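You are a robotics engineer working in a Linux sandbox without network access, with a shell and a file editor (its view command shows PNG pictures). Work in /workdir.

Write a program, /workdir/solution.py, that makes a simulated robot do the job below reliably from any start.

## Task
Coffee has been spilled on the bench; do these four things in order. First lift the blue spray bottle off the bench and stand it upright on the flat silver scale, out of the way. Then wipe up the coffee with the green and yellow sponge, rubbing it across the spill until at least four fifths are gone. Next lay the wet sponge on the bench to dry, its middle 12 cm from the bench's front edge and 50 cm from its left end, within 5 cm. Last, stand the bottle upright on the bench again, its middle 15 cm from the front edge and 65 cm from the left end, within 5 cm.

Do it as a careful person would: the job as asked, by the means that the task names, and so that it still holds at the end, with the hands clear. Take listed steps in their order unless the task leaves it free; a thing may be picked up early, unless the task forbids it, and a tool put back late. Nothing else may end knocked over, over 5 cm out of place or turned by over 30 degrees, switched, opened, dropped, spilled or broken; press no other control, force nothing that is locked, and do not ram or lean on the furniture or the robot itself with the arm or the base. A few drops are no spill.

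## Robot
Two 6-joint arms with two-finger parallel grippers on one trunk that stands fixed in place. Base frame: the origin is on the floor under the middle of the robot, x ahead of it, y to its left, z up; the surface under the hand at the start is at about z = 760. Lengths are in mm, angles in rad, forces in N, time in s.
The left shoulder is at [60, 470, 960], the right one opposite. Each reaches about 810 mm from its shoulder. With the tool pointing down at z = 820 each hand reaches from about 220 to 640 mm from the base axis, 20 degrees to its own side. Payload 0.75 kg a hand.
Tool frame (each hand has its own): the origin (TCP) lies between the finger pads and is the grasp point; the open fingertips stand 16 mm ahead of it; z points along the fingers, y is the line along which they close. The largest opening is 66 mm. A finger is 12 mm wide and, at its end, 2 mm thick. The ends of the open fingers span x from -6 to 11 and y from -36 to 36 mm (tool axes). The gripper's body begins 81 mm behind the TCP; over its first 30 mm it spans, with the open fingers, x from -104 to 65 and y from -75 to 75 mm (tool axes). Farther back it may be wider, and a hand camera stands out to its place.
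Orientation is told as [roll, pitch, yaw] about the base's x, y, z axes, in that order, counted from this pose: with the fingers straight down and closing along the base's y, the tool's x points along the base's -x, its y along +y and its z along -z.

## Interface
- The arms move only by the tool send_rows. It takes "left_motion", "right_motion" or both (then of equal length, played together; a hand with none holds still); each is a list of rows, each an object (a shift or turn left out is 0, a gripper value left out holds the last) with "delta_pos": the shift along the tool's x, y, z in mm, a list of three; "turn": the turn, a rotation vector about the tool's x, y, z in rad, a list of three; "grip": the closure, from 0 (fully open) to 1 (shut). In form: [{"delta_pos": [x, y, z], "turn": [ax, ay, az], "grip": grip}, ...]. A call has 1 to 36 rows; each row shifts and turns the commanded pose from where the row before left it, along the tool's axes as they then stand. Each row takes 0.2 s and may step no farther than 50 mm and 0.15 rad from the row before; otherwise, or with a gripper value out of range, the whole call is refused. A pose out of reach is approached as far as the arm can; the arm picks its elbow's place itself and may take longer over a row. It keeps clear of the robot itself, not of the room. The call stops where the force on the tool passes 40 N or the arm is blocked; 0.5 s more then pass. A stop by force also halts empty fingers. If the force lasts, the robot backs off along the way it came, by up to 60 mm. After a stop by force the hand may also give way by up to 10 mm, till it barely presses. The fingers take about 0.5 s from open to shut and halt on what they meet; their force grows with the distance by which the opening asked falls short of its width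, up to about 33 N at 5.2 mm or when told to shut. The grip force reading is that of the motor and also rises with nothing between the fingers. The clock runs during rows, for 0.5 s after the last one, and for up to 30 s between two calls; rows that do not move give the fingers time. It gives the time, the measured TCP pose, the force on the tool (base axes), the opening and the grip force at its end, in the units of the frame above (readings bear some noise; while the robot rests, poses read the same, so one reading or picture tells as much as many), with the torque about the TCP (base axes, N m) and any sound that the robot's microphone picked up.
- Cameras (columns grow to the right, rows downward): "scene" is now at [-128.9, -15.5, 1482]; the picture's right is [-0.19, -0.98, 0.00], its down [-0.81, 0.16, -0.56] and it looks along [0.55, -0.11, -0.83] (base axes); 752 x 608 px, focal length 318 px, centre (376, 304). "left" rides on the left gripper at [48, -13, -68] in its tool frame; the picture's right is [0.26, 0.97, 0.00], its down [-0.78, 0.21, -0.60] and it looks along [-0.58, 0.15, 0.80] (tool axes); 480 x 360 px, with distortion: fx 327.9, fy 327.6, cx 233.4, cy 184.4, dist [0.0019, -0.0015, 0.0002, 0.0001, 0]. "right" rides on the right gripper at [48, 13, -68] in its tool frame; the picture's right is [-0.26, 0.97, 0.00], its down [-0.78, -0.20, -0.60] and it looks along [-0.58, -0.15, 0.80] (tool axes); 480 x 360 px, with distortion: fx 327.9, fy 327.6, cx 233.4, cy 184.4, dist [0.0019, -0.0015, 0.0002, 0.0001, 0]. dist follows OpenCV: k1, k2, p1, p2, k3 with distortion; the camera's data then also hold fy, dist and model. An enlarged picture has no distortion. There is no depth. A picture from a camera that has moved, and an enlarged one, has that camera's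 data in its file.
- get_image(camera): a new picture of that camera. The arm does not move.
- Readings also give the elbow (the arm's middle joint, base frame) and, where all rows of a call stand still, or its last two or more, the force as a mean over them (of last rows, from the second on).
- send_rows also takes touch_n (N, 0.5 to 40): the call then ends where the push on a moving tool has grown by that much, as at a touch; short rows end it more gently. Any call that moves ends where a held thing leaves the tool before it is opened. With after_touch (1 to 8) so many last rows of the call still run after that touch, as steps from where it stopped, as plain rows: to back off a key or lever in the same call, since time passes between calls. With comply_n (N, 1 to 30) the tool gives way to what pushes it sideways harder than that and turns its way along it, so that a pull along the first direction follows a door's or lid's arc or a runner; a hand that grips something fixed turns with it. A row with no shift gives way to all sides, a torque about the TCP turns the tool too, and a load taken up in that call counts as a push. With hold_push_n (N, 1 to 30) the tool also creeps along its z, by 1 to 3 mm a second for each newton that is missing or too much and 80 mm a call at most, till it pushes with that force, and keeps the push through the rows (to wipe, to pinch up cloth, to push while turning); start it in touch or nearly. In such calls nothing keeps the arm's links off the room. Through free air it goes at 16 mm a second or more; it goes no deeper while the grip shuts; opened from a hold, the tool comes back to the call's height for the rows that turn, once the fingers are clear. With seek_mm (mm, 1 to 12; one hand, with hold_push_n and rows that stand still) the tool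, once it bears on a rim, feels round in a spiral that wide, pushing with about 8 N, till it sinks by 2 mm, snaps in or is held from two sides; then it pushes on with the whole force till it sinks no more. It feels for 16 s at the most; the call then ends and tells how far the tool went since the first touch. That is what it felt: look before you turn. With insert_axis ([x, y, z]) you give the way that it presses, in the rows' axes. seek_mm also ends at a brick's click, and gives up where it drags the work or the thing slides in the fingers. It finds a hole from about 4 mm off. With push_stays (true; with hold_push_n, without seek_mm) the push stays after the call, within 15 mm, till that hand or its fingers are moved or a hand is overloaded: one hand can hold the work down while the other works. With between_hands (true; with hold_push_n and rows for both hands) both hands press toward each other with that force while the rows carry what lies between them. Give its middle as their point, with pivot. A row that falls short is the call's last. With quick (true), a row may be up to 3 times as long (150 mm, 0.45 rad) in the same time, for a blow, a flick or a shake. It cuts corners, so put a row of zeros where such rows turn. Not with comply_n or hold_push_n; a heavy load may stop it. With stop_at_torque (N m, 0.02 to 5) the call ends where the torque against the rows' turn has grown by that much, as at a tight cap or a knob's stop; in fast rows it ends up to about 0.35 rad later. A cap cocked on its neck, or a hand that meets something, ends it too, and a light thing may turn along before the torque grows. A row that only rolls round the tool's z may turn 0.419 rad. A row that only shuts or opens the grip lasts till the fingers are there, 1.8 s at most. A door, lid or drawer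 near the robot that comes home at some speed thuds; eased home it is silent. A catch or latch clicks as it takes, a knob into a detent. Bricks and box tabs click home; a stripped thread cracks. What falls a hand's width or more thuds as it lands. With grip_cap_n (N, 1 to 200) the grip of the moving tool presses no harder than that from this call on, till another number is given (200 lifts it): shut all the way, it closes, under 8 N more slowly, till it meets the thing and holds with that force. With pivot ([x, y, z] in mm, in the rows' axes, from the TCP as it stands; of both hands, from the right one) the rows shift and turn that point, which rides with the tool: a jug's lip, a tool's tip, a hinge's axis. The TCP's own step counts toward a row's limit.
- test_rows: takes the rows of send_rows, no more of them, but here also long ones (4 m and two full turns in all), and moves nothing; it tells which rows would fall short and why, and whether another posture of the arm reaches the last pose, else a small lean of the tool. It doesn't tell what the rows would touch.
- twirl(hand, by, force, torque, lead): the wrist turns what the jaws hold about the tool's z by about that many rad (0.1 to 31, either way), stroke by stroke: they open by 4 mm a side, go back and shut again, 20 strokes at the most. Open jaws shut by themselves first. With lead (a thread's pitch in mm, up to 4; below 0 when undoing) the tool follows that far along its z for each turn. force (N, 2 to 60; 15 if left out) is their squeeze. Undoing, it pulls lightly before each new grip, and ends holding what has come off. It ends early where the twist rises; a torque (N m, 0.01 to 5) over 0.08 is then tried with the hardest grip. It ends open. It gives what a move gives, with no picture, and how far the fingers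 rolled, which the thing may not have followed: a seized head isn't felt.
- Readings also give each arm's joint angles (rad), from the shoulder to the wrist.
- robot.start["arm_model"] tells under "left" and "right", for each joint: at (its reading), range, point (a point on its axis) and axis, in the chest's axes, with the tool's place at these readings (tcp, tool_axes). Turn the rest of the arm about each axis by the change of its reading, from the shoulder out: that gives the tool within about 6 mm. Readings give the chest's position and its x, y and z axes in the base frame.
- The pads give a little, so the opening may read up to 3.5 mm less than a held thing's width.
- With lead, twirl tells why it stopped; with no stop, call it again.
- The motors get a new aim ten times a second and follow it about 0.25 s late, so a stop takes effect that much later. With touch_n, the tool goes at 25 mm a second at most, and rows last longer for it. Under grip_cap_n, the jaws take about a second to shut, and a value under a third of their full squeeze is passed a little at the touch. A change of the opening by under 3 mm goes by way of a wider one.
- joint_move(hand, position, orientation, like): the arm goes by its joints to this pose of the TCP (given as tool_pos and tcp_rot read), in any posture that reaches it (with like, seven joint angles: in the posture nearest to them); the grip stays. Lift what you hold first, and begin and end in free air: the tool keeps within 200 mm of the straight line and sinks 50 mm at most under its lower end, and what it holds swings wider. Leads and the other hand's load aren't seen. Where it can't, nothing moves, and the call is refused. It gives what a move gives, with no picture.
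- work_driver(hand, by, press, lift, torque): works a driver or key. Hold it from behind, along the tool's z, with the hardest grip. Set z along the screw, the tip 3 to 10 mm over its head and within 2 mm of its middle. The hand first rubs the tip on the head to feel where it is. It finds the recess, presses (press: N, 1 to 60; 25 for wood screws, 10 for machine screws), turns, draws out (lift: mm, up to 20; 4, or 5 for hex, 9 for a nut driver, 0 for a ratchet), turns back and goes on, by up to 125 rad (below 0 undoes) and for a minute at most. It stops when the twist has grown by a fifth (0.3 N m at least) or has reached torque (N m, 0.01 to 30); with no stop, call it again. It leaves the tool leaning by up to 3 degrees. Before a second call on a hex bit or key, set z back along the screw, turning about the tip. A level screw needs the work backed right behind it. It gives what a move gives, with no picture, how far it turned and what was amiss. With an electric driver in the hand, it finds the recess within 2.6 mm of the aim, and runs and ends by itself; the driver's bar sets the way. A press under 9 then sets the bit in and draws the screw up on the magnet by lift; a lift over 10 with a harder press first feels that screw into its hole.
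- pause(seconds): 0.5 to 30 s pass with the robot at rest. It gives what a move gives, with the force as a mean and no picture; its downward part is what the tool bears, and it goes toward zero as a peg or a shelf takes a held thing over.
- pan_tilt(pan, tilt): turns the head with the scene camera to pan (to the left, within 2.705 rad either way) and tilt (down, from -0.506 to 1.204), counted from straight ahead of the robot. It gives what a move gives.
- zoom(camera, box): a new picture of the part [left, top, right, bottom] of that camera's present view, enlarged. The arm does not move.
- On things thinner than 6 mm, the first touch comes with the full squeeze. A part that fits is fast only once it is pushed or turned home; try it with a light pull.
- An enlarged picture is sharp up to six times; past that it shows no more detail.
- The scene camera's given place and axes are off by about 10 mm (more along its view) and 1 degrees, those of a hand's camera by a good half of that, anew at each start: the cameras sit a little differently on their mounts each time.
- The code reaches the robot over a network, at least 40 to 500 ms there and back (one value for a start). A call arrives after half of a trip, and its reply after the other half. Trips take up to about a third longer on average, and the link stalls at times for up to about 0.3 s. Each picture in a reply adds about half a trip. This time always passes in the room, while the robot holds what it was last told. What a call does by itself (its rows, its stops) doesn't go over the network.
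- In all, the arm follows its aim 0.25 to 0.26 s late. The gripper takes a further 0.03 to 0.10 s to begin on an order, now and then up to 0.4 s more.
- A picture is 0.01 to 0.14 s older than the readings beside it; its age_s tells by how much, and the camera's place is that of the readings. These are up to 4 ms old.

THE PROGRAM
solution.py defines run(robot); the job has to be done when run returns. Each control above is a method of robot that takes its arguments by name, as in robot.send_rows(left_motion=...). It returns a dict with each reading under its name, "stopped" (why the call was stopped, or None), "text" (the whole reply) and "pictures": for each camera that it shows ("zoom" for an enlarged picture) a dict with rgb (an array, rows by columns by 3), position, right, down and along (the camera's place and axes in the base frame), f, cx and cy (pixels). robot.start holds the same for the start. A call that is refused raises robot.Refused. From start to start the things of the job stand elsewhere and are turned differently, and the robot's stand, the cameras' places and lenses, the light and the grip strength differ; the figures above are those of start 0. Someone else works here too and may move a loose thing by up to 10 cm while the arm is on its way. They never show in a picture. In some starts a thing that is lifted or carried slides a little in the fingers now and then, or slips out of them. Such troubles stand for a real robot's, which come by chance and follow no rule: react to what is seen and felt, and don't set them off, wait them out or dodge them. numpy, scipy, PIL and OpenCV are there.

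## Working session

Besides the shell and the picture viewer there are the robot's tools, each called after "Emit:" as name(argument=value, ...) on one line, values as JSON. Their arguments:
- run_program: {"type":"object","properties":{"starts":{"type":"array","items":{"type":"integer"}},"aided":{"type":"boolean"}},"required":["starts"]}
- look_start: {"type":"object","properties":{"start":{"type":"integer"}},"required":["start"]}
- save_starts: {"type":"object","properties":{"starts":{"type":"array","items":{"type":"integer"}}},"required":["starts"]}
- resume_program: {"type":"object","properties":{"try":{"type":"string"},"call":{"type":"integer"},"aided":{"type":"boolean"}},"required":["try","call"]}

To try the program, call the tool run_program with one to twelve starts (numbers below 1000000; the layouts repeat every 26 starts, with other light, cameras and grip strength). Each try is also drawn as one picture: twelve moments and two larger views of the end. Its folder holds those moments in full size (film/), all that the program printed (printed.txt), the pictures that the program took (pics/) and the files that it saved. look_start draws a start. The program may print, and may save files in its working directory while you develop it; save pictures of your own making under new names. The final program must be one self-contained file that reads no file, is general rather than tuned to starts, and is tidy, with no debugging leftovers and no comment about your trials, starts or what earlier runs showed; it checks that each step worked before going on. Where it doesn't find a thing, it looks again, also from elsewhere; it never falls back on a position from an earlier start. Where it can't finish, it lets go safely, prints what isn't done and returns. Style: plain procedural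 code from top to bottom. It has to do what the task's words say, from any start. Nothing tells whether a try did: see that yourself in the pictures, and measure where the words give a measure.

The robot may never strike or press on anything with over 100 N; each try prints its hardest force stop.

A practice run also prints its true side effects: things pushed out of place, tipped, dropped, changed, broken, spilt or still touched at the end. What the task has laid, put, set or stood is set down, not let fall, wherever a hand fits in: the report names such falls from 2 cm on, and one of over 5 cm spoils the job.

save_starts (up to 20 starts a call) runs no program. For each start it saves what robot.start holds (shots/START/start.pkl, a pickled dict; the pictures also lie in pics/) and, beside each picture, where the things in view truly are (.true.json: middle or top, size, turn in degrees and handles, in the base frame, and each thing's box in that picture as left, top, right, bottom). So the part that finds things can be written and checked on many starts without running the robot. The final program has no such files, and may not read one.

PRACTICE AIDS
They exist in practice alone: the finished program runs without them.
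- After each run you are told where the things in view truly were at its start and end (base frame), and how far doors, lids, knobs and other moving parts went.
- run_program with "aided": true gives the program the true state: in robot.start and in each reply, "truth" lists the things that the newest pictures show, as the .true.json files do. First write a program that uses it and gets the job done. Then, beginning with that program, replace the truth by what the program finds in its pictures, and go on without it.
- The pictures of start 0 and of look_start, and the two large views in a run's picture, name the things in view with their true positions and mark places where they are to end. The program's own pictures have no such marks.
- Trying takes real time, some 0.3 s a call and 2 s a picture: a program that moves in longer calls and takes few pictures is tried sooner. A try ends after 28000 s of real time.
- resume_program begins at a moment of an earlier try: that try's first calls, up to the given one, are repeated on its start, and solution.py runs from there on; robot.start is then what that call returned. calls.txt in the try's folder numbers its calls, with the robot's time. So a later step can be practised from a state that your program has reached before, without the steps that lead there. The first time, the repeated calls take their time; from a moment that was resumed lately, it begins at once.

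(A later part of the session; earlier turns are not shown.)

View /tmp/e.png

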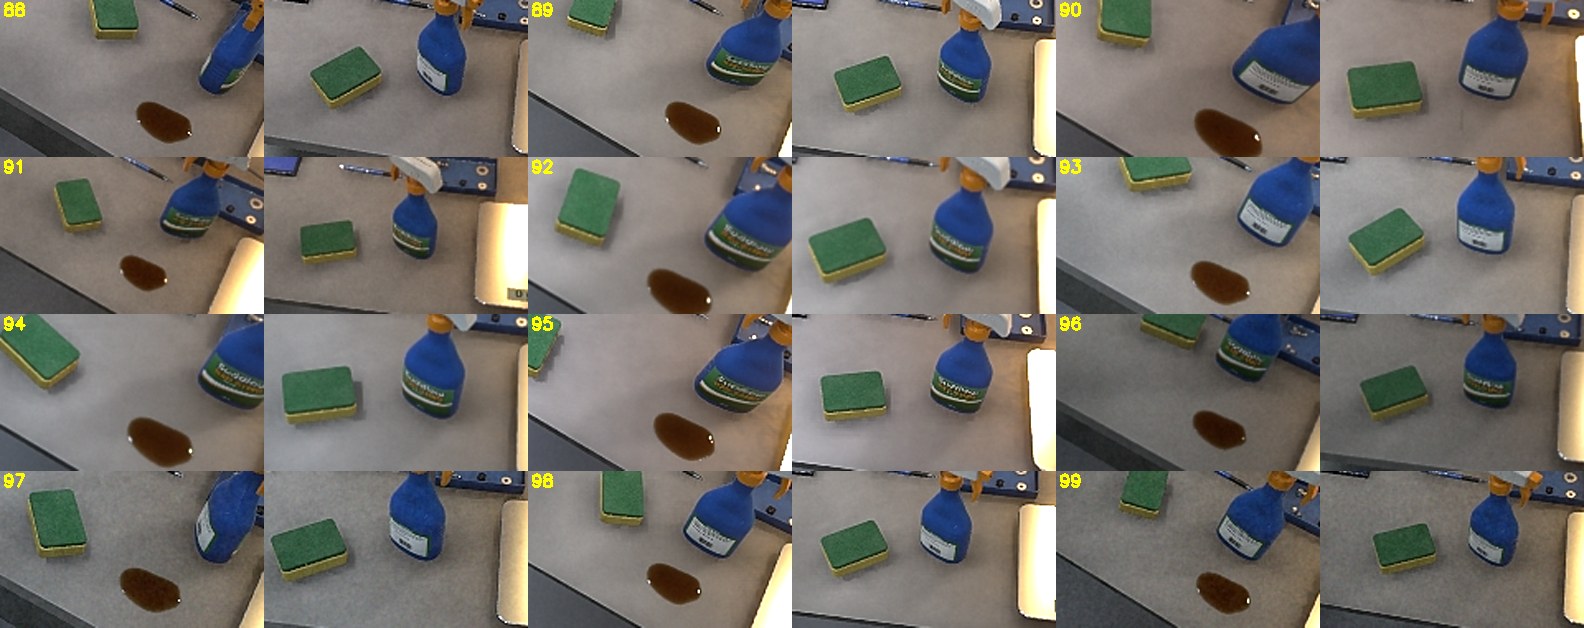

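View /workdir/runs/064_start96/film.png

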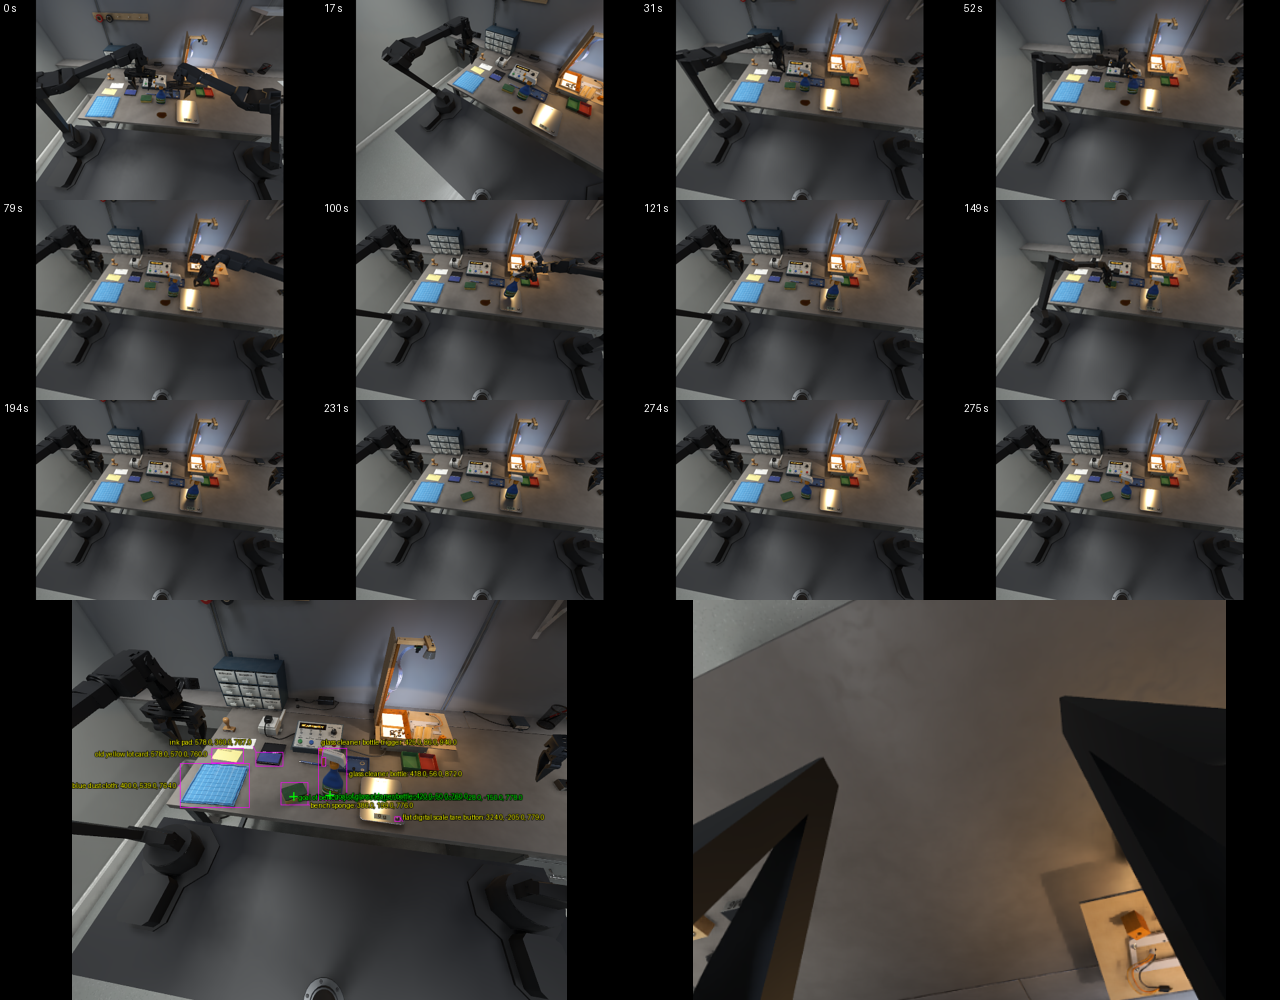

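```bash
cd /workdir && sed -n 112,170p runs/064_start96/calls.txt | tr '\n' ';'; ls runs/064_start96/pics/*zoom.png | tr '\n' ' '
```

```text
112 185.5 s send_rows;113 187.1 s send_rows;114 189.2 s send_rows;115 193.0 s send_rows;116 193.1 s get_image;117 193.2 s zoom;118 193.6 s get_image;119 193.7 s zoom;120 200.3 s send_rows;121 200.4 s get_image;122 205.7 s send_rows;123 207.7 s send_rows;124 207.7 s get_image;125 210.7 s send_rows;126 213.5 s send_rows;127 214.8 s send_rows;128 214.9 s zoom;129 216.2 s send_rows;130 217.5 s send_rows;131 217.6 s zoom;132 218.9 s send_rows;133 219.8 s send_rows;134 220.8 s send_rows;135 221.8 s send_rows;136 222.9 s send_rows;137 224.7 s send_rows;138 231.3 s send_rows;139 231.3 s get_image;140 231.5 s zoom;141 236.7 s send_rows;142 236.8 s get_image;143 241.1 s send_rows;144 242.8 s send_rows;145 242.9 s get_image;146 245.1 s send_rows;147 247.9 s send_rows;148 249.0 s send_rows;149 249.1 s zoom;150 250.2 s send_rows;151 251.6 s send_rows;152 251.6 s zoom;153 255.6 s send_rows;154 255.6 s zoom;155 258.1 s send_rows;156 259.0 s send_rows;157 260.0 s send_rows;158 260.9 s send_rows;159 261.9 s send_rows;160 262.9 s send_rows;161 264.8 s send_rows;162 266.6 s send_rows;163 267.6 s send_rows;164 273.4 s send_rows;165 273.4 s get_image;166 273.6 s zoom;167 274.3 s get_image;168 274.4 s zoom;169 274.8 s get_image;170 275.0 s zoom;runs/064_start96/pics/019_zoom.png runs/064_start96/pics/031_zoom.png runs/064_start96/pics/036_zoom.png runs/064_start96/pics/039_zoom.png runs/064_start96/pics/057_zoom.png runs/064_start96/pics/069_zoom.png runs/064_start96/pics/074_zoom.png runs/064_start96/pics/077_zoom.png runs/064_start96/pics/092_zoom.png runs/064_start96/pics/094_zoom.png runs/064_start96/pics/095_zoom.png runs/064_start96/pics/097_zoom.png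 runs/064_start96/pics/125_zoom.png runs/064_start96/pics/127_zoom.png runs/064_start96/pics/141_zoom.png runs/064_start96/pics/143_zoom.png runs/064_start96/pics/153_zoom.png runs/064_start96/pics/157_zoom.png runs/064_start96/pics/167_zoom.png runs/064_start96/pics/177_zoom.png runs/064_start96/pics/180_zoom.png runs/064_start96/pics/182_zoom.png runs/064_start96/pics/196_zoom.png runs/064_start96/pics/198_zoom.png runs/064_start96/pics/200_zoom.png 
```

```bash
cd /workdir && python3 - <<'E'
import cv2,numpy as np
ims=[]
for n in (153,157,177,180):
    i=cv2.imread(f'runs/064_start96/pics/{n:03d}_zoom.png'); i=cv2.resize(i,(400,400)); i=np.clip(i*1.5,0,255).astype(np.uint8); cv2.putText(i,str(n),(3,15),0,0.55,(0,255,255),2); ims.append(i)
cv2.imwrite('/tmp/a.png',np.hstack(ims))
E
```

```text
(no output)
```

View /tmp/a.png

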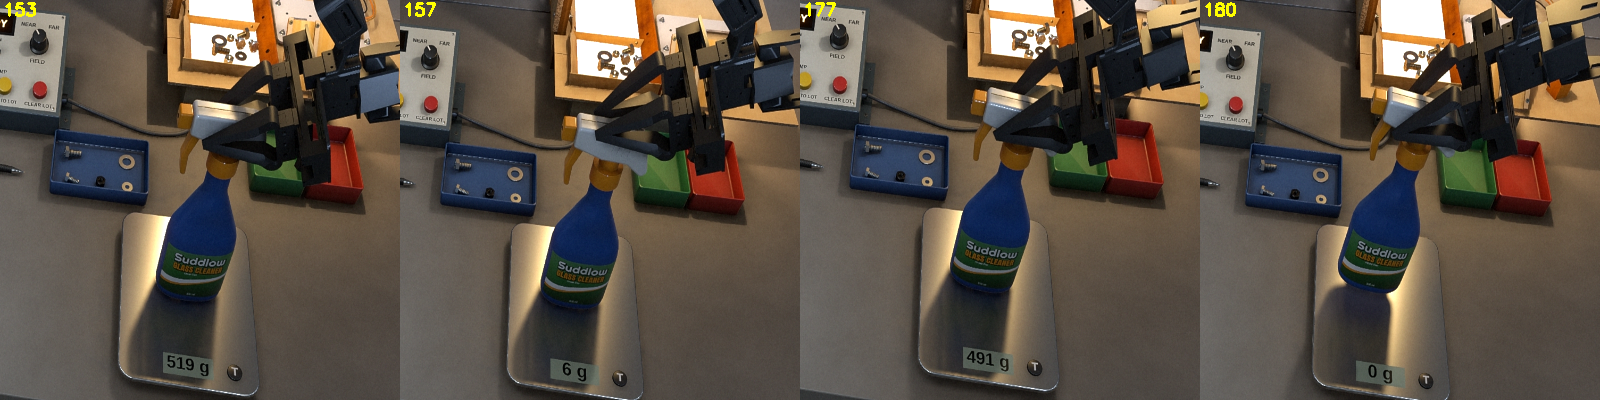

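Emit:
run_program(starts=[126,127,128,129,130,131,132,133,134,135,136,137])

```text
start 126: the program ran to its end; ended at 301 s after 174 calls; force stops 0; side effects: none; picture: runs/065_start126/film.png
truly, at the start (base frame, mm): glass cleaner bottle middle [420.0, -80.0, 872.0], turned -66.0 degrees; flat digital scale pan top [378.0, -250.0, 778.0], turned -90.0 degrees; bench sponge middle [374.0, 141.0, 776.0]; bench front top [410.0, -400.0, 760.0], turned -90.0 degrees; glass cleaner bottle trigger middle [407.0, -52.0, 940.0], turned to -0.0 degrees (shut 0.0, open 20.0); pen middle [525.0, 50.0, 765.0], turned -94.0 degrees; ink pad middle [528.0, 260.0, 767.0], turned -90.0 degrees; flat digital scale middle [360.0, -250.0, 769.0], turned -90.0 degrees; measure key middle [625.0, 77.0, 804.0], slid to -0.0 (shut 0.0, open 4.0); count key middle [625.0, 131.0, 804.0], slid to -0.0 (shut 0.0, open 4.0); flat digital scale tare button middle [274.0, -305.0, 779.0], slid to -0.0 (shut 0.0, open 2.0); add to lot key middle [625.0, 23.0, 804.0], slid to -0.0 (shut 0.0, open 4.0); clear lot key middle [625.0, -31.0, 804.0], slid to -0.0 (shut 0.0, open 4.0); black hex nut middle [520.0, -133.0, 767.0], turned -70.0 degrees; back light switch middle [675.0, 88.0, 832.0], turned to 22.0 degrees (shut -22.0, open 22.0); main switch middle [675.0, 134.0, 832.0], turned to 22.0 degrees (shut -22.0, open 22.0)
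truly, at the end (base frame, mm): glass cleaner bottle middle [366.0, -45.0, 872.0], turned -118.0 degrees; flat digital scale pan top [378.0, -250.0, 778.0], turned -90.0 degrees; bench sponge middle [337.0, 98.0, 776.0]; bench front top [410.0, -400.0, 760.0], turned -90.0 degrees; blue dust cloth middle [350.0, 439.0, 764.0], its own corners [[234.0, 543.0, 764.0], [245.0, 326.0, 763.0], [463.0, 337.0, 767.0], [453.0, 552.0, 765.0]], 100% lying open; flat digital scale tare button middle [274.0, -305.0, 779.0], slid to -0.0 (shut 0.0, open 2.0); old yellow lot card middle [528.0, 470.0, 760.0], its own corners [[493.0, 535.0, 760.0], [487.0, 409.0, 760.0], [563.0, 405.0, 760.0], [569.0, 531.0, 760.0]], 100% lying open; flat digital scale middle [360.0, -250.0, 769.0], turned -90.0 degrees; red reject tray middle [594.0, -462.0, 774.0], turned -90.0 degrees; ink pad middle [528.0, 260.0, 767.0], turned -90.0 degrees; green pass tray middle [594.0, -385.0, 774.0], turned -90.0 degrees; white lot card middle [620.0, 430.0, 760.0], turned -86.0 degrees
truly, parts that move: glass cleaner bottle trigger turns from 0 (shut) to 20 (open) degrees: -0 at the start, -0 to -0 on the way, -0 at the end; measure key slides from 0 (shut) to 4 (open) mm: -0 at the start, -0 to -0 on the way, -0 at the end; count key slides from 0 (shut) to 4 (open) mm: -0 at the start, -0 to -0 on the way, -0 at the end; flat digital scale tare button slides from 0 (shut) to 2 (open) mm: -0 at the start, -0 to -0 on the way, -0 at the end; add to lot key slides from 0 (shut) to 4 (open) mm: -0 at the start, -0 to -0 on the way, -0 at the end; clear lot key slides from 0 (shut) to 4 (open) mm: -0 at the start, -0 to -0 on the way, -0 at the end; back light switch turns from -22 (shut) to 22 (open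) degrees: 22 at the start, 22 to 22 on the way, 22 at the end; main switch turns from -22 (shut) to 22 (open) degrees: 22 at the start, 22 to 22 on the way, 22 at the end
All four steps are done.

start 127: the program ran to its end; ended at 516 s after 281 calls; force stops 0; side effects: none; picture: runs/065_start127/film.png
truly, at the start (base frame, mm): glass cleaner bottle middle [430.0, -7.0, 872.0], turned -58.0 degrees; flat digital scale pan top [378.0, -200.0, 778.0], turned -90.0 degrees; bench sponge middle [383.0, 290.0, 776.0]; bench front top [410.0, -350.0, 760.0], turned -90.0 degrees; glass cleaner bottle trigger middle [413.0, 19.0, 940.0], turned to -0.0 degrees (shut 0.0, open 20.0); flat digital scale middle [360.0, -200.0, 769.0], turned -90.0 degrees; flat digital scale tare button middle [274.0, -255.0, 779.0], slid to -0.0 (shut 0.0, open 2.0); black hex nut middle [520.0, -83.0, 767.0], turned -70.0 degrees; thin hex bolt middle [516.0, -42.0, 768.0], turned -12.0 degrees; undersize washer middle [519.0, -122.0, 765.0], turned -90.0 degrees; blue goods tray middle [540.0, -80.0, 771.0], turned -90.0 degrees; large washer middle [560.0, -120.0, 765.0], turned -90.0 degrees; long hex bolt middle [560.0, -40.0, 769.0], turned 10.0 degrees; pen middle [525.0, 100.0, 765.0], turned -94.0 degrees; ink pad middle [528.0, 310.0, 767.0], turned -90.0 degrees; count key middle [625.0, 181.0, 804.0], slid to -0.0 (shut 0.0, open 4.0)
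truly, at the end (base frame, mm): glass cleaner bottle middle [368.0, 1.0, 872.0], turned 59.0 degrees; flat digital scale pan top [378.0, -200.0, 778.0], turned -90.0 degrees; bench sponge middle [340.0, 148.0, 776.0]; bench front top [410.0, -350.0, 760.0], turned -90.0 degrees; blue dust cloth middle [350.0, 489.0, 764.0], its own corners [[234.0, 593.0, 764.0], [245.0, 376.0, 763.0], [463.0, 387.0, 767.0], [453.0, 602.0, 765.0]], 100% lying open; flat digital scale tare button middle [274.0, -255.0, 779.0], slid to -0.0 (shut 0.0, open 2.0); old yellow lot card middle [528.0, 520.0, 760.0], its own corners [[493.0, 585.0, 760.0], [487.0, 459.0, 760.0], [563.0, 455.0, 760.0], [569.0, 581.0, 760.0]], 100% lying open; ink pad middle [528.0, 310.0, 767.0], turned -90.0 degrees; red reject tray middle [594.0, -412.0, 774.0], turned -90.0 degrees; flat digital scale middle [360.0, -200.0, 769.0], turned -90.0 degrees; white lot card middle [620.0, 480.0, 760.0], turned -86.0 degrees; green pass tray middle [594.0, -335.0, 774.0], turned -90.0 degrees; ink pad lid middle [602.0, 310.0, 765.0], turned to 182.0 degrees (shut 0.0, open 182.0)
truly, parts that move: glass cleaner bottle trigger turns from 0 (shut) to 20 (open) degrees: -0 at the start, -0 to -0 on the way, -0 at the end; flat digital scale tare button slides from 0 (shut) to 2 (open) mm: -0 at the start, -0 to -0 on the way, -0 at the end; count key slides from 0 (shut) to 4 (open) mm: -0 at the start, -0 to -0 on the way, -0 at the end; ink pad lid turns from 0 (shut) to 182 (open) degrees: 182 at the start, 182 to 182 on the way, 182 at the end; measure key slides from 0 (shut) to 4 (open) mm: -0 at the start, -0 to -0 on the way, -0 at the end; add to lot key slides from 0 (shut) to 4 (open) mm: -0 at the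 start, -0 to -0 on the way, -0 at the end; clear lot key slides from 0 (shut) to 4 (open) mm: -0 at the start, -0 to -0 on the way, -0 at the end; back light switch turns from -22 (shut) to 22 (open) degrees: 22 at the start, 22 to 22 on the way, 22 at the end
Starting afresh, as the bottle slipped out of the fingers
Starting afresh, as the right arm was stopped: stopped in row 13 (right hand): the held thing left the tool; the commanded pose is now the measured one
All four steps are done.

start 128: the program ran to its end; ended at 205 s after 120 calls; force stops 0; side effects: none; picture: runs/065_start128/film.png
truly, at the start (base frame, mm): glass cleaner bottle middle [411.0, -5.0, 872.0], turned -89.0 degrees; flat digital scale pan top [378.0, -200.0, 778.0], turned -90.0 degrees; bench sponge middle [322.0, 187.0, 776.0]; bench front top [410.0, -350.0, 760.0], turned -90.0 degrees; glass cleaner bottle trigger middle [410.0, 26.0, 940.0], turned to -0.0 degrees (shut 0.0, open 20.0); flat digital scale middle [360.0, -200.0, 769.0], turned -90.0 degrees; flat digital scale tare button middle [274.0, -255.0, 779.0], slid to -0.0 (shut 0.0, open 2.0); undersize washer middle [519.0, -122.0, 765.0], turned -90.0 degrees; black hex nut middle [520.0, -83.0, 767.0], turned -70.0 degrees; thin hex bolt middle [516.0, -42.0, 768.0], turned -12.0 degrees; pen middle [525.0, 100.0, 765.0], turned -94.0 degrees; blue goods tray middle [540.0, -80.0, 771.0], turned -90.0 degrees; large washer middle [560.0, -120.0, 765.0], turned -90.0 degrees; long hex bolt middle [560.0, -40.0, 769.0], turned 10.0 degrees; ink pad middle [528.0, 310.0, 767.0], turned -90.0 degrees; count key middle [625.0, 181.0, 804.0], slid to -0.0 (shut 0.0, open 4.0)
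truly, at the end (base frame, mm): glass cleaner bottle middle [369.0, 1.0, 872.0], turned -119.0 degrees; flat digital scale pan top [378.0, -200.0, 778.0], turned -90.0 degrees; bench sponge middle [336.0, 147.0, 776.0]; bench front top [410.0, -350.0, 760.0], turned -90.0 degrees; blue dust cloth middle [350.0, 489.0, 764.0], its own corners [[234.0, 593.0, 764.0], [245.0, 376.0, 763.0], [463.0, 387.0, 767.0], [453.0, 602.0, 765.0]], 100% lying open; flat digital scale tare button middle [274.0, -255.0, 779.0], slid to -0.0 (shut 0.0, open 2.0); old yellow lot card middle [528.0, 520.0, 760.0], its own corners [[493.0, 585.0, 760.0], [487.0, 459.0, 760.0], [563.0, 455.0, 760.0], [569.0, 581.0, 760.0]], 100% lying open; ink pad middle [528.0, 310.0, 767.0], turned -90.0 degrees; red reject tray middle [594.0, -412.0, 774.0], turned -90.0 degrees; flat digital scale middle [360.0, -200.0, 769.0], turned -90.0 degrees; white lot card middle [620.0, 480.0, 760.0], turned -86.0 degrees; green pass tray middle [594.0, -335.0, 774.0], turned -90.0 degrees; ink pad lid middle [602.0, 310.0, 765.0], turned to 182.0 degrees (shut 0.0, open 182.0)
truly, parts that move: glass cleaner bottle trigger turns from 0 (shut) to 20 (open) degrees: -0 at the start, -0 to -0 on the way, -0 at the end; flat digital scale tare button slides from 0 (shut) to 2 (open) mm: -0 at the start, -0 to -0 on the way, -0 at the end; count key slides from 0 (shut) to 4 (open) mm: -0 at the start, -0 to -0 on the way, -0 at the end; ink pad lid turns from 0 (shut) to 182 (open) degrees: 182 at the start, 182 to 182 on the way, 182 at the end; clear lot key slides from 0 (shut) to 4 (open) mm: -0 at the start, -0 to -0 on the way, -0 at the end; add to lot key slides from 0 (shut) to 4 (open) mm: -0 at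 the start, -0 to -0 on the way, -0 at the end; measure key slides from 0 (shut) to 4 (open) mm: -0 at the start, -0 to -0 on the way, -0 at the end; main switch turns from -22 (shut) to 22 (open) degrees: 22 at the start, 22 to 22 on the way, 22 at the end
All four steps are done.

start 129: the program ran to its end; ended at 301 s after 150 calls; force stops 0; side effects: none; picture: runs/065_start129/film.png
truly, at the start (base frame, mm): glass cleaner bottle middle [443.0, 30.0, 872.0], turned 83.0 degrees; flat digital scale pan top [378.0, -150.0, 778.0], turned -90.0 degrees; bench sponge middle [349.0, 166.0, 776.0]; bench front top [410.0, -300.0, 760.0], turned -90.0 degrees; glass cleaner bottle trigger middle [439.0, -1.0, 940.0], turned to -0.0 degrees (shut 0.0, open 20.0); flat digital scale middle [360.0, -150.0, 769.0], turned -90.0 degrees; flat digital scale tare button middle [274.0, -205.0, 779.0], slid to -0.0 (shut 0.0, open 2.0); ink pad middle [528.0, 360.0, 767.0], turned -90.0 degrees; undersize washer middle [519.0, -72.0, 765.0], turned -90.0 degrees; black hex nut middle [520.0, -33.0, 767.0], turned -70.0 degrees; thin hex bolt middle [516.0, 8.0, 768.0], turned -12.0 degrees; pen middle [525.0, 150.0, 765.0], turned -94.0 degrees; blue goods tray middle [540.0, -30.0, 771.0], turned -90.0 degrees; count key middle [625.0, 231.0, 804.0], slid to -0.0 (shut 0.0, open 4.0); large washer middle [560.0, -70.0, 765.0], turned -90.0 degrees; long hex bolt middle [560.0, 10.0, 769.0], turned 10.0 degrees
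truly, at the end (base frame, mm): glass cleaner bottle middle [362.0, 49.0, 872.0], turned 59.0 degrees; flat digital scale pan top [378.0, -150.0, 778.0], turned -90.0 degrees; bench sponge middle [336.0, 196.0, 776.0]; bench front top [410.0, -300.0, 760.0], turned -90.0 degrees; blue dust cloth middle [350.0, 539.0, 764.0], its own corners [[234.0, 643.0, 764.0], [245.0, 426.0, 763.0], [463.0, 437.0, 767.0], [453.0, 652.0, 765.0]], 100% lying open; ink pad middle [528.0, 360.0, 767.0], turned -90.0 degrees; old yellow lot card middle [528.0, 570.0, 760.0], its own corners [[493.0, 635.0, 760.0], [487.0, 509.0, 760.0], [563.0, 505.0, 760.0], [569.0, 631.0, 760.0]], 100% lying open; flat digital scale tare button middle [274.0, -205.0, 779.0], slid to -0.0 (shut 0.0, open 2.0); red reject tray middle [594.0, -362.0, 774.0], turned -90.0 degrees; ink pad lid middle [602.0, 360.0, 765.0], turned to 182.0 degrees (shut 0.0, open 182.0); white lot card middle [620.0, 530.0, 760.0], turned -86.0 degrees
truly, parts that move: glass cleaner bottle trigger turns from 0 (shut) to 20 (open) degrees: -0 at the start, -0 to -0 on the way, -0 at the end; flat digital scale tare button slides from 0 (shut) to 2 (open) mm: -0 at the start, -0 to -0 on the way, -0 at the end; count key slides from 0 (shut) to 4 (open) mm: -0 at the start, -0 to -0 on the way, -0 at the end; ink pad lid turns from 0 (shut) to 182 (open) degrees: 182 at the start, 182 to 182 on the way, 182 at the end; measure key slides from 0 (shut) to 4 (open) mm: -0 at the start, -0 to -0 on the way, -0 at the end; add to lot key slides from 0 (shut) to 4 (open) mm: -0 at the start, -0 to -0 on the way, -0 at the end; back light switch turns from -22 (shut) to 22 (open) degrees: 22 at the start, 22 to 22 on the way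, 22 at the end; top lamp switch turns from -22 (shut) to 22 (open) degrees: 22 at the start, 22 to 22 on the way, 22 at the end
All four steps are done.

start 130: the program ran to its end; ended at 299 s after 162 calls; force stops 0; side effects: none; picture: runs/065_start130/film.png
truly, at the start (base frame, mm): glass cleaner bottle middle [436.0, -102.0, 872.0], turned 76.0 degrees; flat digital scale pan top [378.0, -300.0, 778.0], turned -90.0 degrees; bench sponge middle [333.0, 193.0, 776.0]; bench front top [410.0, -450.0, 760.0], turned -90.0 degrees; glass cleaner bottle trigger middle [428.0, -132.0, 940.0], turned to -0.0 degrees (shut 0.0, open 20.0); flat digital scale middle [360.0, -300.0, 769.0], turned -90.0 degrees; flat digital scale tare button middle [274.0, -355.0, 779.0], slid to -0.0 (shut 0.0, open 2.0); pen middle [525.0, 0.0, 765.0], turned -94.0 degrees; undersize washer middle [519.0, -222.0, 765.0], turned -90.0 degrees; black hex nut middle [520.0, -183.0, 767.0], turned -70.0 degrees; ink pad middle [528.0, 210.0, 767.0], turned -90.0 degrees; thin hex bolt middle [516.0, -142.0, 768.0], turned -12.0 degrees; blue goods tray middle [540.0, -180.0, 771.0], turned -90.0 degrees; large washer middle [560.0, -220.0, 765.0], turned -90.0 degrees; long hex bolt middle [560.0, -140.0, 769.0], turned 10.0 degrees; count key middle [625.0, 81.0, 804.0], slid to -0.0 (shut 0.0, open 4.0)
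truly, at the end (base frame, mm): glass cleaner bottle middle [367.0, -101.0, 872.0], turned 77.0 degrees; flat digital scale pan top [378.0, -300.0, 778.0], turned -90.0 degrees; bench sponge middle [333.0, 52.0, 776.0]; bench front top [410.0, -450.0, 760.0], turned -90.0 degrees; blue dust cloth middle [350.0, 389.0, 764.0], its own corners [[234.0, 493.0, 764.0], [245.0, 276.0, 763.0], [463.0, 287.0, 767.0], [453.0, 502.0, 765.0]], 100% lying open; flat digital scale tare button middle [274.0, -355.0, 779.0], slid to -0.0 (shut 0.0, open 2.0); flat digital scale middle [360.0, -300.0, 769.0], turned -90.0 degrees; old yellow lot card middle [528.0, 420.0, 760.0], its own corners [[493.0, 485.0, 760.0], [487.0, 358.0, 760.0], [563.0, 354.0, 760.0], [569.0, 481.0, 760.0]], 100% lying open; glass cleaner bottle trigger middle [360.0, -131.0, 940.0], turned to -0.0 degrees (shut 0.0, open 20.0); red reject tray middle [594.0, -512.0, 774.0], turned -90.0 degrees; green pass tray middle [594.0, -435.0, 774.0], turned -90.0 degrees; white lot card middle [620.0, 380.0, 760.0], turned -86.0 degrees; ink pad middle [528.0, 210.0, 767.0], turned -90.0 degrees
truly, parts that move: glass cleaner bottle trigger turns from 0 (shut) to 20 (open) degrees: -0 at the start, -0 to -0 on the way, -0 at the end; flat digital scale tare button slides from 0 (shut) to 2 (open) mm: -0 at the start, -0 to -0 on the way, -0 at the end; count key slides from 0 (shut) to 4 (open) mm: -0 at the start, -0 to -0 on the way, -0 at the end; clear lot key slides from 0 (shut) to 4 (open) mm: -0 at the start, -0 to -0 on the way, -0 at the end; add to lot key slides from 0 (shut) to 4 (open) mm: -0 at the start, -0 to -0 on the way, -0 at the end; measure key slides from 0 (shut) to 4 (open) mm: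 -0 at the start, -0 to -0 on the way, -0 at the end; top lamp switch turns from -22 (shut) to 22 (open) degrees: 22 at the start, 22 to 22 on the way, 22 at the end; field knob turns from -35 (shut) to 35 (open) degrees: -35 at the start, -35 to -35 on the way, -35 at the end
Starting afresh, as the bottle did not come up far enough
All four steps are done.

start 131: the program ran to its end; ended at 240 s after 133 calls; force stops 0; side effects: none; picture: runs/065_start131/film.png
truly, at the start (base frame, mm): glass cleaner bottle middle [422.0, -81.0, 872.0], turned -65.0 degrees; flat digital scale pan top [378.0, -300.0, 778.0], turned -90.0 degrees; bench sponge middle [394.0, 132.0, 776.0]; bench front top [410.0, -450.0, 760.0], turned -90.0 degrees; glass cleaner bottle trigger middle [409.0, -54.0, 940.0], turned to -0.0 degrees (shut 0.0, open 20.0); pen middle [525.0, 0.0, 765.0], turned -94.0 degrees; ink pad middle [528.0, 210.0, 767.0], turned -90.0 degrees; flat digital scale middle [360.0, -300.0, 769.0], turned -90.0 degrees; count key middle [625.0, 81.0, 804.0], slid to -0.0 (shut 0.0, open 4.0); measure key middle [625.0, 27.0, 804.0], slid to -0.0 (shut 0.0, open 4.0); flat digital scale tare button middle [274.0, -355.0, 779.0], slid to -0.0 (shut 0.0, open 2.0); add to lot key middle [625.0, -27.0, 804.0], slid to -0.0 (shut 0.0, open 4.0); thin hex bolt middle [516.0, -142.0, 768.0], turned -12.0 degrees; main switch middle [675.0, 84.0, 832.0], turned to 22.0 degrees (shut -22.0, open 22.0); back light switch middle [675.0, 38.0, 832.0], turned to 22.0 degrees (shut -22.0, open 22.0); ink pad lid middle [602.0, 210.0, 765.0], turned to 182.0 degrees (shut 0.0, open 182.0)
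truly, at the end (base frame, mm): glass cleaner bottle middle [368.0, -95.0, 872.0], turned -103.0 degrees; flat digital scale pan top [378.0, -300.0, 778.0], turned -90.0 degrees; bench sponge middle [332.0, 53.0, 776.0]; bench front top [410.0, -450.0, 760.0], turned -90.0 degrees; blue dust cloth middle [350.0, 389.0, 764.0], its own corners [[234.0, 493.0, 764.0], [245.0, 276.0, 763.0], [463.0, 287.0, 767.0], [453.0, 502.0, 765.0]], 100% lying open; flat digital scale tare button middle [274.0, -355.0, 779.0], slid to -0.0 (shut 0.0, open 2.0); flat digital scale middle [360.0, -300.0, 769.0], turned -90.0 degrees; old yellow lot card middle [528.0, 420.0, 760.0], its own corners [[493.0, 485.0, 760.0], [487.0, 358.0, 760.0], [563.0, 354.0, 760.0], [569.0, 481.0, 760.0]], 100% lying open; red reject tray middle [594.0, -512.0, 774.0], turned -90.0 degrees; green pass tray middle [594.0, -435.0, 774.0], turned -90.0 degrees; white lot card middle [620.0, 380.0, 760.0], turned -86.0 degrees; ink pad middle [528.0, 210.0, 767.0], turned -90.0 degrees
truly, parts that move: glass cleaner bottle trigger turns from 0 (shut) to 20 (open) degrees: -0 at the start, -0 to -0 on the way, -0 at the end; count key slides from 0 (shut) to 4 (open) mm: -0 at the start, -0 to -0 on the way, -0 at the end; measure key slides from 0 (shut) to 4 (open) mm: -0 at the start, -0 to -0 on the way, -0 at the end; flat digital scale tare button slides from 0 (shut) to 2 (open) mm: -0 at the start, -0 to -0 on the way, -0 at the end; add to lot key slides from 0 (shut) to 4 (open) mm: -0 at the start, -0 to -0 on the way, -0 at the end; main switch turns from -22 (shut) to 22 (open) degrees: 22 at the start, 22 to 22 on the way, 22 at the end; back light switch turns from -22 (shut) to 22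 (open) degrees: 22 at the start, 22 to 22 on the way, 22 at the end; ink pad lid turns from 0 (shut) to 182 (open) degrees: 182 at the start, 182 to 182 on the way, 182 at the end
Starting afresh, as the right arm was stopped: stopped in row 7 (right hand): the held thing left the tool; the commanded pose is now the measured one
All four steps are done.

start 132: the program ran to its end; ended at 279 s after 144 calls; force stops 0; side effects: none; picture: runs/065_start132/film.png
truly, at the start (base frame, mm): glass cleaner bottle middle [440.0, 117.0, 872.0], turned -71.0 degrees; flat digital scale pan top [378.0, -100.0, 778.0], turned -90.0 degrees; bench sponge middle [348.0, 229.0, 776.0]; bench front top [410.0, -250.0, 760.0], turned -90.0 degrees; glass cleaner bottle trigger middle [430.0, 146.0, 940.0], turned to -0.0 degrees (shut 0.0, open 20.0); flat digital scale middle [360.0, -100.0, 769.0], turned -90.0 degrees; flat digital scale tare button middle [274.0, -155.0, 779.0], slid to -0.0 (shut 0.0, open 2.0); undersize washer middle [519.0, -22.0, 765.0], turned -90.0 degrees; black hex nut middle [520.0, 17.0, 767.0], turned -70.0 degrees; thin hex bolt middle [516.0, 58.0, 768.0], turned -12.0 degrees; blue goods tray middle [540.0, 20.0, 771.0], turned -90.0 degrees; large washer middle [560.0, -20.0, 765.0], turned -90.0 degrees; ink pad middle [528.0, 410.0, 767.0], turned -90.0 degrees; long hex bolt middle [560.0, 60.0, 769.0], turned 10.0 degrees; pen middle [525.0, 200.0, 765.0], turned -94.0 degrees; count key middle [625.0, 281.0, 804.0], slid to -0.0 (shut 0.0, open 4.0)
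truly, at the end (base frame, mm): glass cleaner bottle middle [367.0, 105.0, 872.0], turned -87.0 degrees; flat digital scale pan top [378.0, -100.0, 778.0], turned -90.0 degrees; bench sponge middle [337.0, 246.0, 776.0]; bench front top [410.0, -250.0, 760.0], turned -90.0 degrees; blue dust cloth middle [350.0, 589.0, 764.0], its own corners [[234.0, 693.0, 764.0], [245.0, 476.0, 763.0], [463.0, 487.0, 767.0], [453.0, 702.0, 765.0]], 100% lying open; glass cleaner bottle trigger middle [366.0, 136.0, 940.0], turned to -0.0 degrees (shut 0.0, open 20.0); ink pad middle [528.0, 410.0, 767.0], turned -90.0 degrees; old yellow lot card middle [528.0, 620.0, 760.0], its own corners [[494.0, 685.0, 760.0], [487.0, 558.0, 760.0], [563.0, 554.0, 760.0], [569.0, 681.0, 760.0]], 100% lying open; ink pad lid middle [602.0, 410.0, 765.0], turned to 182.0 degrees (shut 0.0, open 182.0)
truly, parts that move: glass cleaner bottle trigger turns from 0 (shut) to 20 (open) degrees: -0 at the start, -0 to -0 on the way, -0 at the end; flat digital scale tare button slides from 0 (shut) to 2 (open) mm: -0 at the start, -0 to -0 on the way, -0 at the end; count key slides from 0 (shut) to 4 (open) mm: -0 at the start, -0 to -0 on the way, -0 at the end; clear lot key slides from 0 (shut) to 4 (open) mm: -0 at the start, -0 to -0 on the way, -0 at the end; ink pad lid turns from 0 (shut) to 182 (open) degrees: 182 at the start, 182 to 182 on the way, 182 at the end; measure key slides from 0 (shut) to 4 (open) mm: -0 at the start, -0 to -0 on the way, -0 at the end; top lamp switch turns from -22 (shut) to 22 (open) degrees: 22 at the start, 22 to 22 on the way, 22 at the end; add to lot key slides from 0 (shut) to 4 (open) mm: -0 at the start, -0 to -0 on the way, -0 at the end
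Starting afresh, as the bottle did not come up far enough
All four steps are done.

start 133: the program ran to its end; ended at 186 s after 117 calls; force stops 0; side effects: none; picture: runs/065_start133/film.png
truly, at the start (base frame, mm): glass cleaner bottle middle [403.0, 18.0, 872.0], turned -83.0 degrees; flat digital scale pan top [378.0, -200.0, 778.0], turned -90.0 degrees; bench sponge middle [374.0, 219.0, 776.0]; bench front top [410.0, -350.0, 760.0], turned -90.0 degrees; glass cleaner bottle trigger middle [399.0, 49.0, 940.0], turned to -0.0 degrees (shut 0.0, open 20.0); flat digital scale middle [360.0, -200.0, 769.0], turned -90.0 degrees; flat digital scale tare button middle [274.0, -255.0, 779.0], slid to -0.0 (shut 0.0, open 2.0); thin hex bolt middle [516.0, -42.0, 768.0], turned -12.0 degrees; black hex nut middle [520.0, -83.0, 767.0], turned -70.0 degrees; pen middle [525.0, 100.0, 765.0], turned -94.0 degrees; undersize washer middle [519.0, -122.0, 765.0], turned -90.0 degrees; blue goods tray middle [540.0, -80.0, 771.0], turned -90.0 degrees; long hex bolt middle [560.0, -40.0, 769.0], turned 10.0 degrees; ink pad middle [528.0, 310.0, 767.0], turned -90.0 degrees; large washer middle [560.0, -120.0, 765.0], turned -90.0 degrees; count key middle [625.0, 181.0, 804.0], slid to -0.0 (shut 0.0, open 4.0)
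truly, at the end (base frame, mm): glass cleaner bottle middle [372.0, 3.0, 872.0], turned -121.0 degrees; flat digital scale pan top [378.0, -200.0, 778.0], turned -90.0 degrees; bench sponge middle [337.0, 147.0, 776.0]; bench front top [410.0, -350.0, 760.0], turned -90.0 degrees; blue dust cloth middle [350.0, 489.0, 764.0], its own corners [[234.0, 593.0, 764.0], [245.0, 376.0, 763.0], [463.0, 387.0, 767.0], [453.0, 602.0, 765.0]], 100% lying open; flat digital scale tare button middle [274.0, -255.0, 779.0], slid to -0.0 (shut 0.0, open 2.0); old yellow lot card middle [528.0, 520.0, 760.0], its own corners [[493.0, 585.0, 760.0], [487.0, 459.0, 760.0], [563.0, 455.0, 760.0], [569.0, 581.0, 760.0]], 100% lying open; ink pad middle [528.0, 310.0, 767.0], turned -90.0 degrees; red reject tray middle [594.0, -412.0, 774.0], turned -90.0 degrees; flat digital scale middle [360.0, -200.0, 769.0], turned -90.0 degrees; green pass tray middle [594.0, -335.0, 774.0], turned -90.0 degrees; white lot card middle [620.0, 480.0, 760.0], turned -86.0 degrees; glass cleaner bottle trigger middle [387.0, 30.0, 940.0], turned to -0.0 degrees (shut 0.0, open 20.0); ink pad lid middle [602.0, 310.0, 765.0], turned to 182.0 degrees (shut 0.0, open 182.0)
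truly, parts that move: glass cleaner bottle trigger turns from 0 (shut) to 20 (open) degrees: -0 at the start, -0 to -0 on the way, -0 at the end; flat digital scale tare button slides from 0 (shut) to 2 (open) mm: -0 at the start, -0 to -0 on the way, -0 at the end; count key slides from 0 (shut) to 4 (open) mm: -0 at the start, -0 to -0 on the way, -0 at the end; ink pad lid turns from 0 (shut) to 182 (open) degrees: 182 at the start, 182 to 182 on the way, 182 at the end; clear lot key slides from 0 (shut) to 4 (open) mm: -0 at the start, -0 to -0 on the way, -0 at the end; add to lot key slides from 0 (shut) to 4 (open) mm: -0 at the start, -0 to -0 on the way, -0 at the end; measure key slides from 0 (shut) to 4 (open) mm: -0 at the start, -0 to -0 on the way, -0 at the end; main switch turns from -22 (shut) to 22 (open) degrees: 22 at the start, 22 to 22 on the way, 22 at the end
All four steps are done.

start 134: the program ran to its end; ended at 187 s after 119 calls; force stops 0; side effects: none; picture: runs/065_start134/film.png
truly, at the start (base frame, mm): glass cleaner bottle middle [424.0, -16.0, 872.0], turned -170.0 degrees; flat digital scale pan top [378.0, -200.0, 778.0], turned -90.0 degrees; bench sponge middle [409.0, 288.0, 776.0]; bench front top [410.0, -350.0, 760.0], turned -90.0 degrees; glass cleaner bottle trigger middle [455.0, -10.0, 940.0], turned to -0.0 degrees (shut 0.0, open 20.0); flat digital scale middle [360.0, -200.0, 769.0], turned -90.0 degrees; flat digital scale tare button middle [274.0, -255.0, 779.0], slid to -0.0 (shut 0.0, open 2.0); black hex nut middle [520.0, -83.0, 767.0], turned -70.0 degrees; thin hex bolt middle [516.0, -42.0, 768.0], turned -12.0 degrees; undersize washer middle [519.0, -122.0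, 765.0], turned -90.0 degrees; blue goods tray middle [540.0, -80.0, 771.0], turned -90.0 degrees; long hex bolt middle [560.0, -40.0, 769.0], turned 10.0 degrees; large washer middle [560.0, -120.0, 765.0], turned -90.0 degrees; pen middle [525.0, 100.0, 765.0], turned -94.0 degrees; clear lot key middle [625.0, 19.0, 804.0], slid to -0.0 (shut 0.0, open 4.0); add to lot key middle [625.0, 73.0, 804.0], slid to -0.0 (shut 0.0, open 4.0)
truly, at the end (base frame, mm): glass cleaner bottle middle [371.0, 5.0, 872.0], turned -129.0 degrees; flat digital scale pan top [378.0, -200.0, 778.0], turned -90.0 degrees; bench sponge middle [339.0, 147.0, 776.0]; bench front top [410.0, -350.0, 760.0], turned -90.0 degrees; blue dust cloth middle [350.0, 489.0, 764.0], its own corners [[234.0, 593.0, 764.0], [245.0, 376.0, 763.0], [463.0, 387.0, 767.0], [453.0, 602.0, 765.0]], 100% lying open; flat digital scale tare button middle [274.0, -255.0, 779.0], slid to -0.0 (shut 0.0, open 2.0); old yellow lot card middle [528.0, 520.0, 760.0], its own corners [[493.0, 585.0, 760.0], [487.0, 458.0, 760.0], [563.0, 454.0, 760.0], [569.0, 581.0, 760.0]], 100% lying open; ink pad middle [528.0, 310.0, 767.0], turned -90.0 degrees; red reject tray middle [594.0, -412.0, 774.0], turned -90.0 degrees; flat digital scale middle [360.0, -200.0, 769.0], turned -90.0 degrees; white lot card middle [620.0, 480.0, 760.0], turned -86.0 degrees; green pass tray middle [594.0, -335.0, 774.0], turned -90.0 degrees; glass cleaner bottle trigger middle [391.0, 28.0, 940.0], turned to -0.0 degrees (shut 0.0, open 20.0); ink pad lid middle [602.0, 310.0, 765.0], turned to 182.0 degrees (shut 0.0, open 182.0)
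truly, parts that move: glass cleaner bottle trigger turns from 0 (shut) to 20 (open) degrees: -0 at the start, -0 to -0 on the way, -0 at the end; flat digital scale tare button slides from 0 (shut) to 2 (open) mm: -0 at the start, -0 to -0 on the way, -0 at the end; clear lot key slides from 0 (shut) to 4 (open) mm: -0 at the start, -0 to -0 on the way, -0 at the end; add to lot key slides from 0 (shut) to 4 (open) mm: -0 at the start, -0 to -0 on the way, -0 at the end; ink pad lid turns from 0 (shut) to 182 (open) degrees: 182 at the start, 182 to 182 on the way, 182 at the end; measure key slides from 0 (shut) to 4 (open) mm: -0 at the start, -0 to -0 on the way, -0 at the end; field knob turns from -35 (shut) to 35 (open) degrees: -35 at the start, -35 to -35 on the way, -35 at the end; top lamp switch turns from -22 (shut) to 22 (open) degrees: 22 at the start, 22 to 22 on the way, 22 at the end
All four steps are done.

start 135: the program ran to its end; ended at 253 s after 150 calls; force stops 0; side effects: none; picture: runs/065_start135/film.png
truly, at the start (base frame, mm): glass cleaner bottle middle [420.0, -1.0, 872.0], turned -56.0 degrees; flat digital scale pan top [378.0, -200.0, 778.0], turned -90.0 degrees; bench sponge middle [384.0, 271.0, 776.0]; bench front top [410.0, -350.0, 760.0], turned -90.0 degrees; glass cleaner bottle trigger middle [403.0, 25.0, 940.0], turned to -0.0 degrees (shut 0.0, open 20.0); flat digital scale middle [360.0, -200.0, 769.0], turned -90.0 degrees; flat digital scale tare button middle [274.0, -255.0, 779.0], slid to -0.0 (shut 0.0, open 2.0); black hex nut middle [520.0, -83.0, 767.0], turned -70.0 degrees; undersize washer middle [519.0, -122.0, 765.0], turned -90.0 degrees; thin hex bolt middle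 [516.0, -42.0, 768.0], turned -12.0 degrees; blue goods tray middle [540.0, -80.0, 771.0], turned -90.0 degrees; large washer middle [560.0, -120.0, 765.0], turned -90.0 degrees; long hex bolt middle [560.0, -40.0, 769.0], turned 10.0 degrees; pen middle [525.0, 100.0, 765.0], turned -94.0 degrees; clear lot key middle [625.0, 19.0, 804.0], slid to -0.0 (shut 0.0, open 4.0); grey console cable middle [635.0, -134.0, 765.0]
truly, at the end (base frame, mm): glass cleaner bottle middle [360.0, 5.0, 872.0], turned -119.0 degrees; flat digital scale pan top [378.0, -200.0, 778.0], turned -90.0 degrees; bench sponge middle [335.0, 150.0, 776.0]; bench front top [410.0, -350.0, 760.0], turned -90.0 degrees; blue dust cloth middle [350.0, 489.0, 764.0], its own corners [[234.0, 593.0, 764.0], [245.0, 376.0, 763.0], [463.0, 387.0, 767.0], [453.0, 602.0, 765.0]], 100% lying open; flat digital scale tare button middle [274.0, -255.0, 779.0], slid to -0.0 (shut 0.0, open 2.0); old yellow lot card middle [528.0, 520.0, 760.0], its own corners [[493.0, 585.0, 760.0], [487.0, 459.0, 760.0], [563.0, 455.0, 760.0], [569.0, 581.0, 760.0]], 100% lying open; ink pad middle [528.0, 310.0, 767.0], turned -90.0 degrees; red reject tray middle [594.0, -412.0, 774.0], turned -90.0 degrees; flat digital scale middle [360.0, -200.0, 769.0], turned -90.0 degrees; green pass tray middle [594.0, -335.0, 774.0], turned -90.0 degrees; glass cleaner bottle trigger middle [374.0, 32.0, 940.0], turned to -0.0 degrees (shut 0.0, open 20.0); white lot card middle [620.0, 480.0, 760.0], turned -86.0 degrees; ink pad lid middle [602.0, 310.0, 765.0], turned to 182.0 degrees (shut 0.0, open 182.0)
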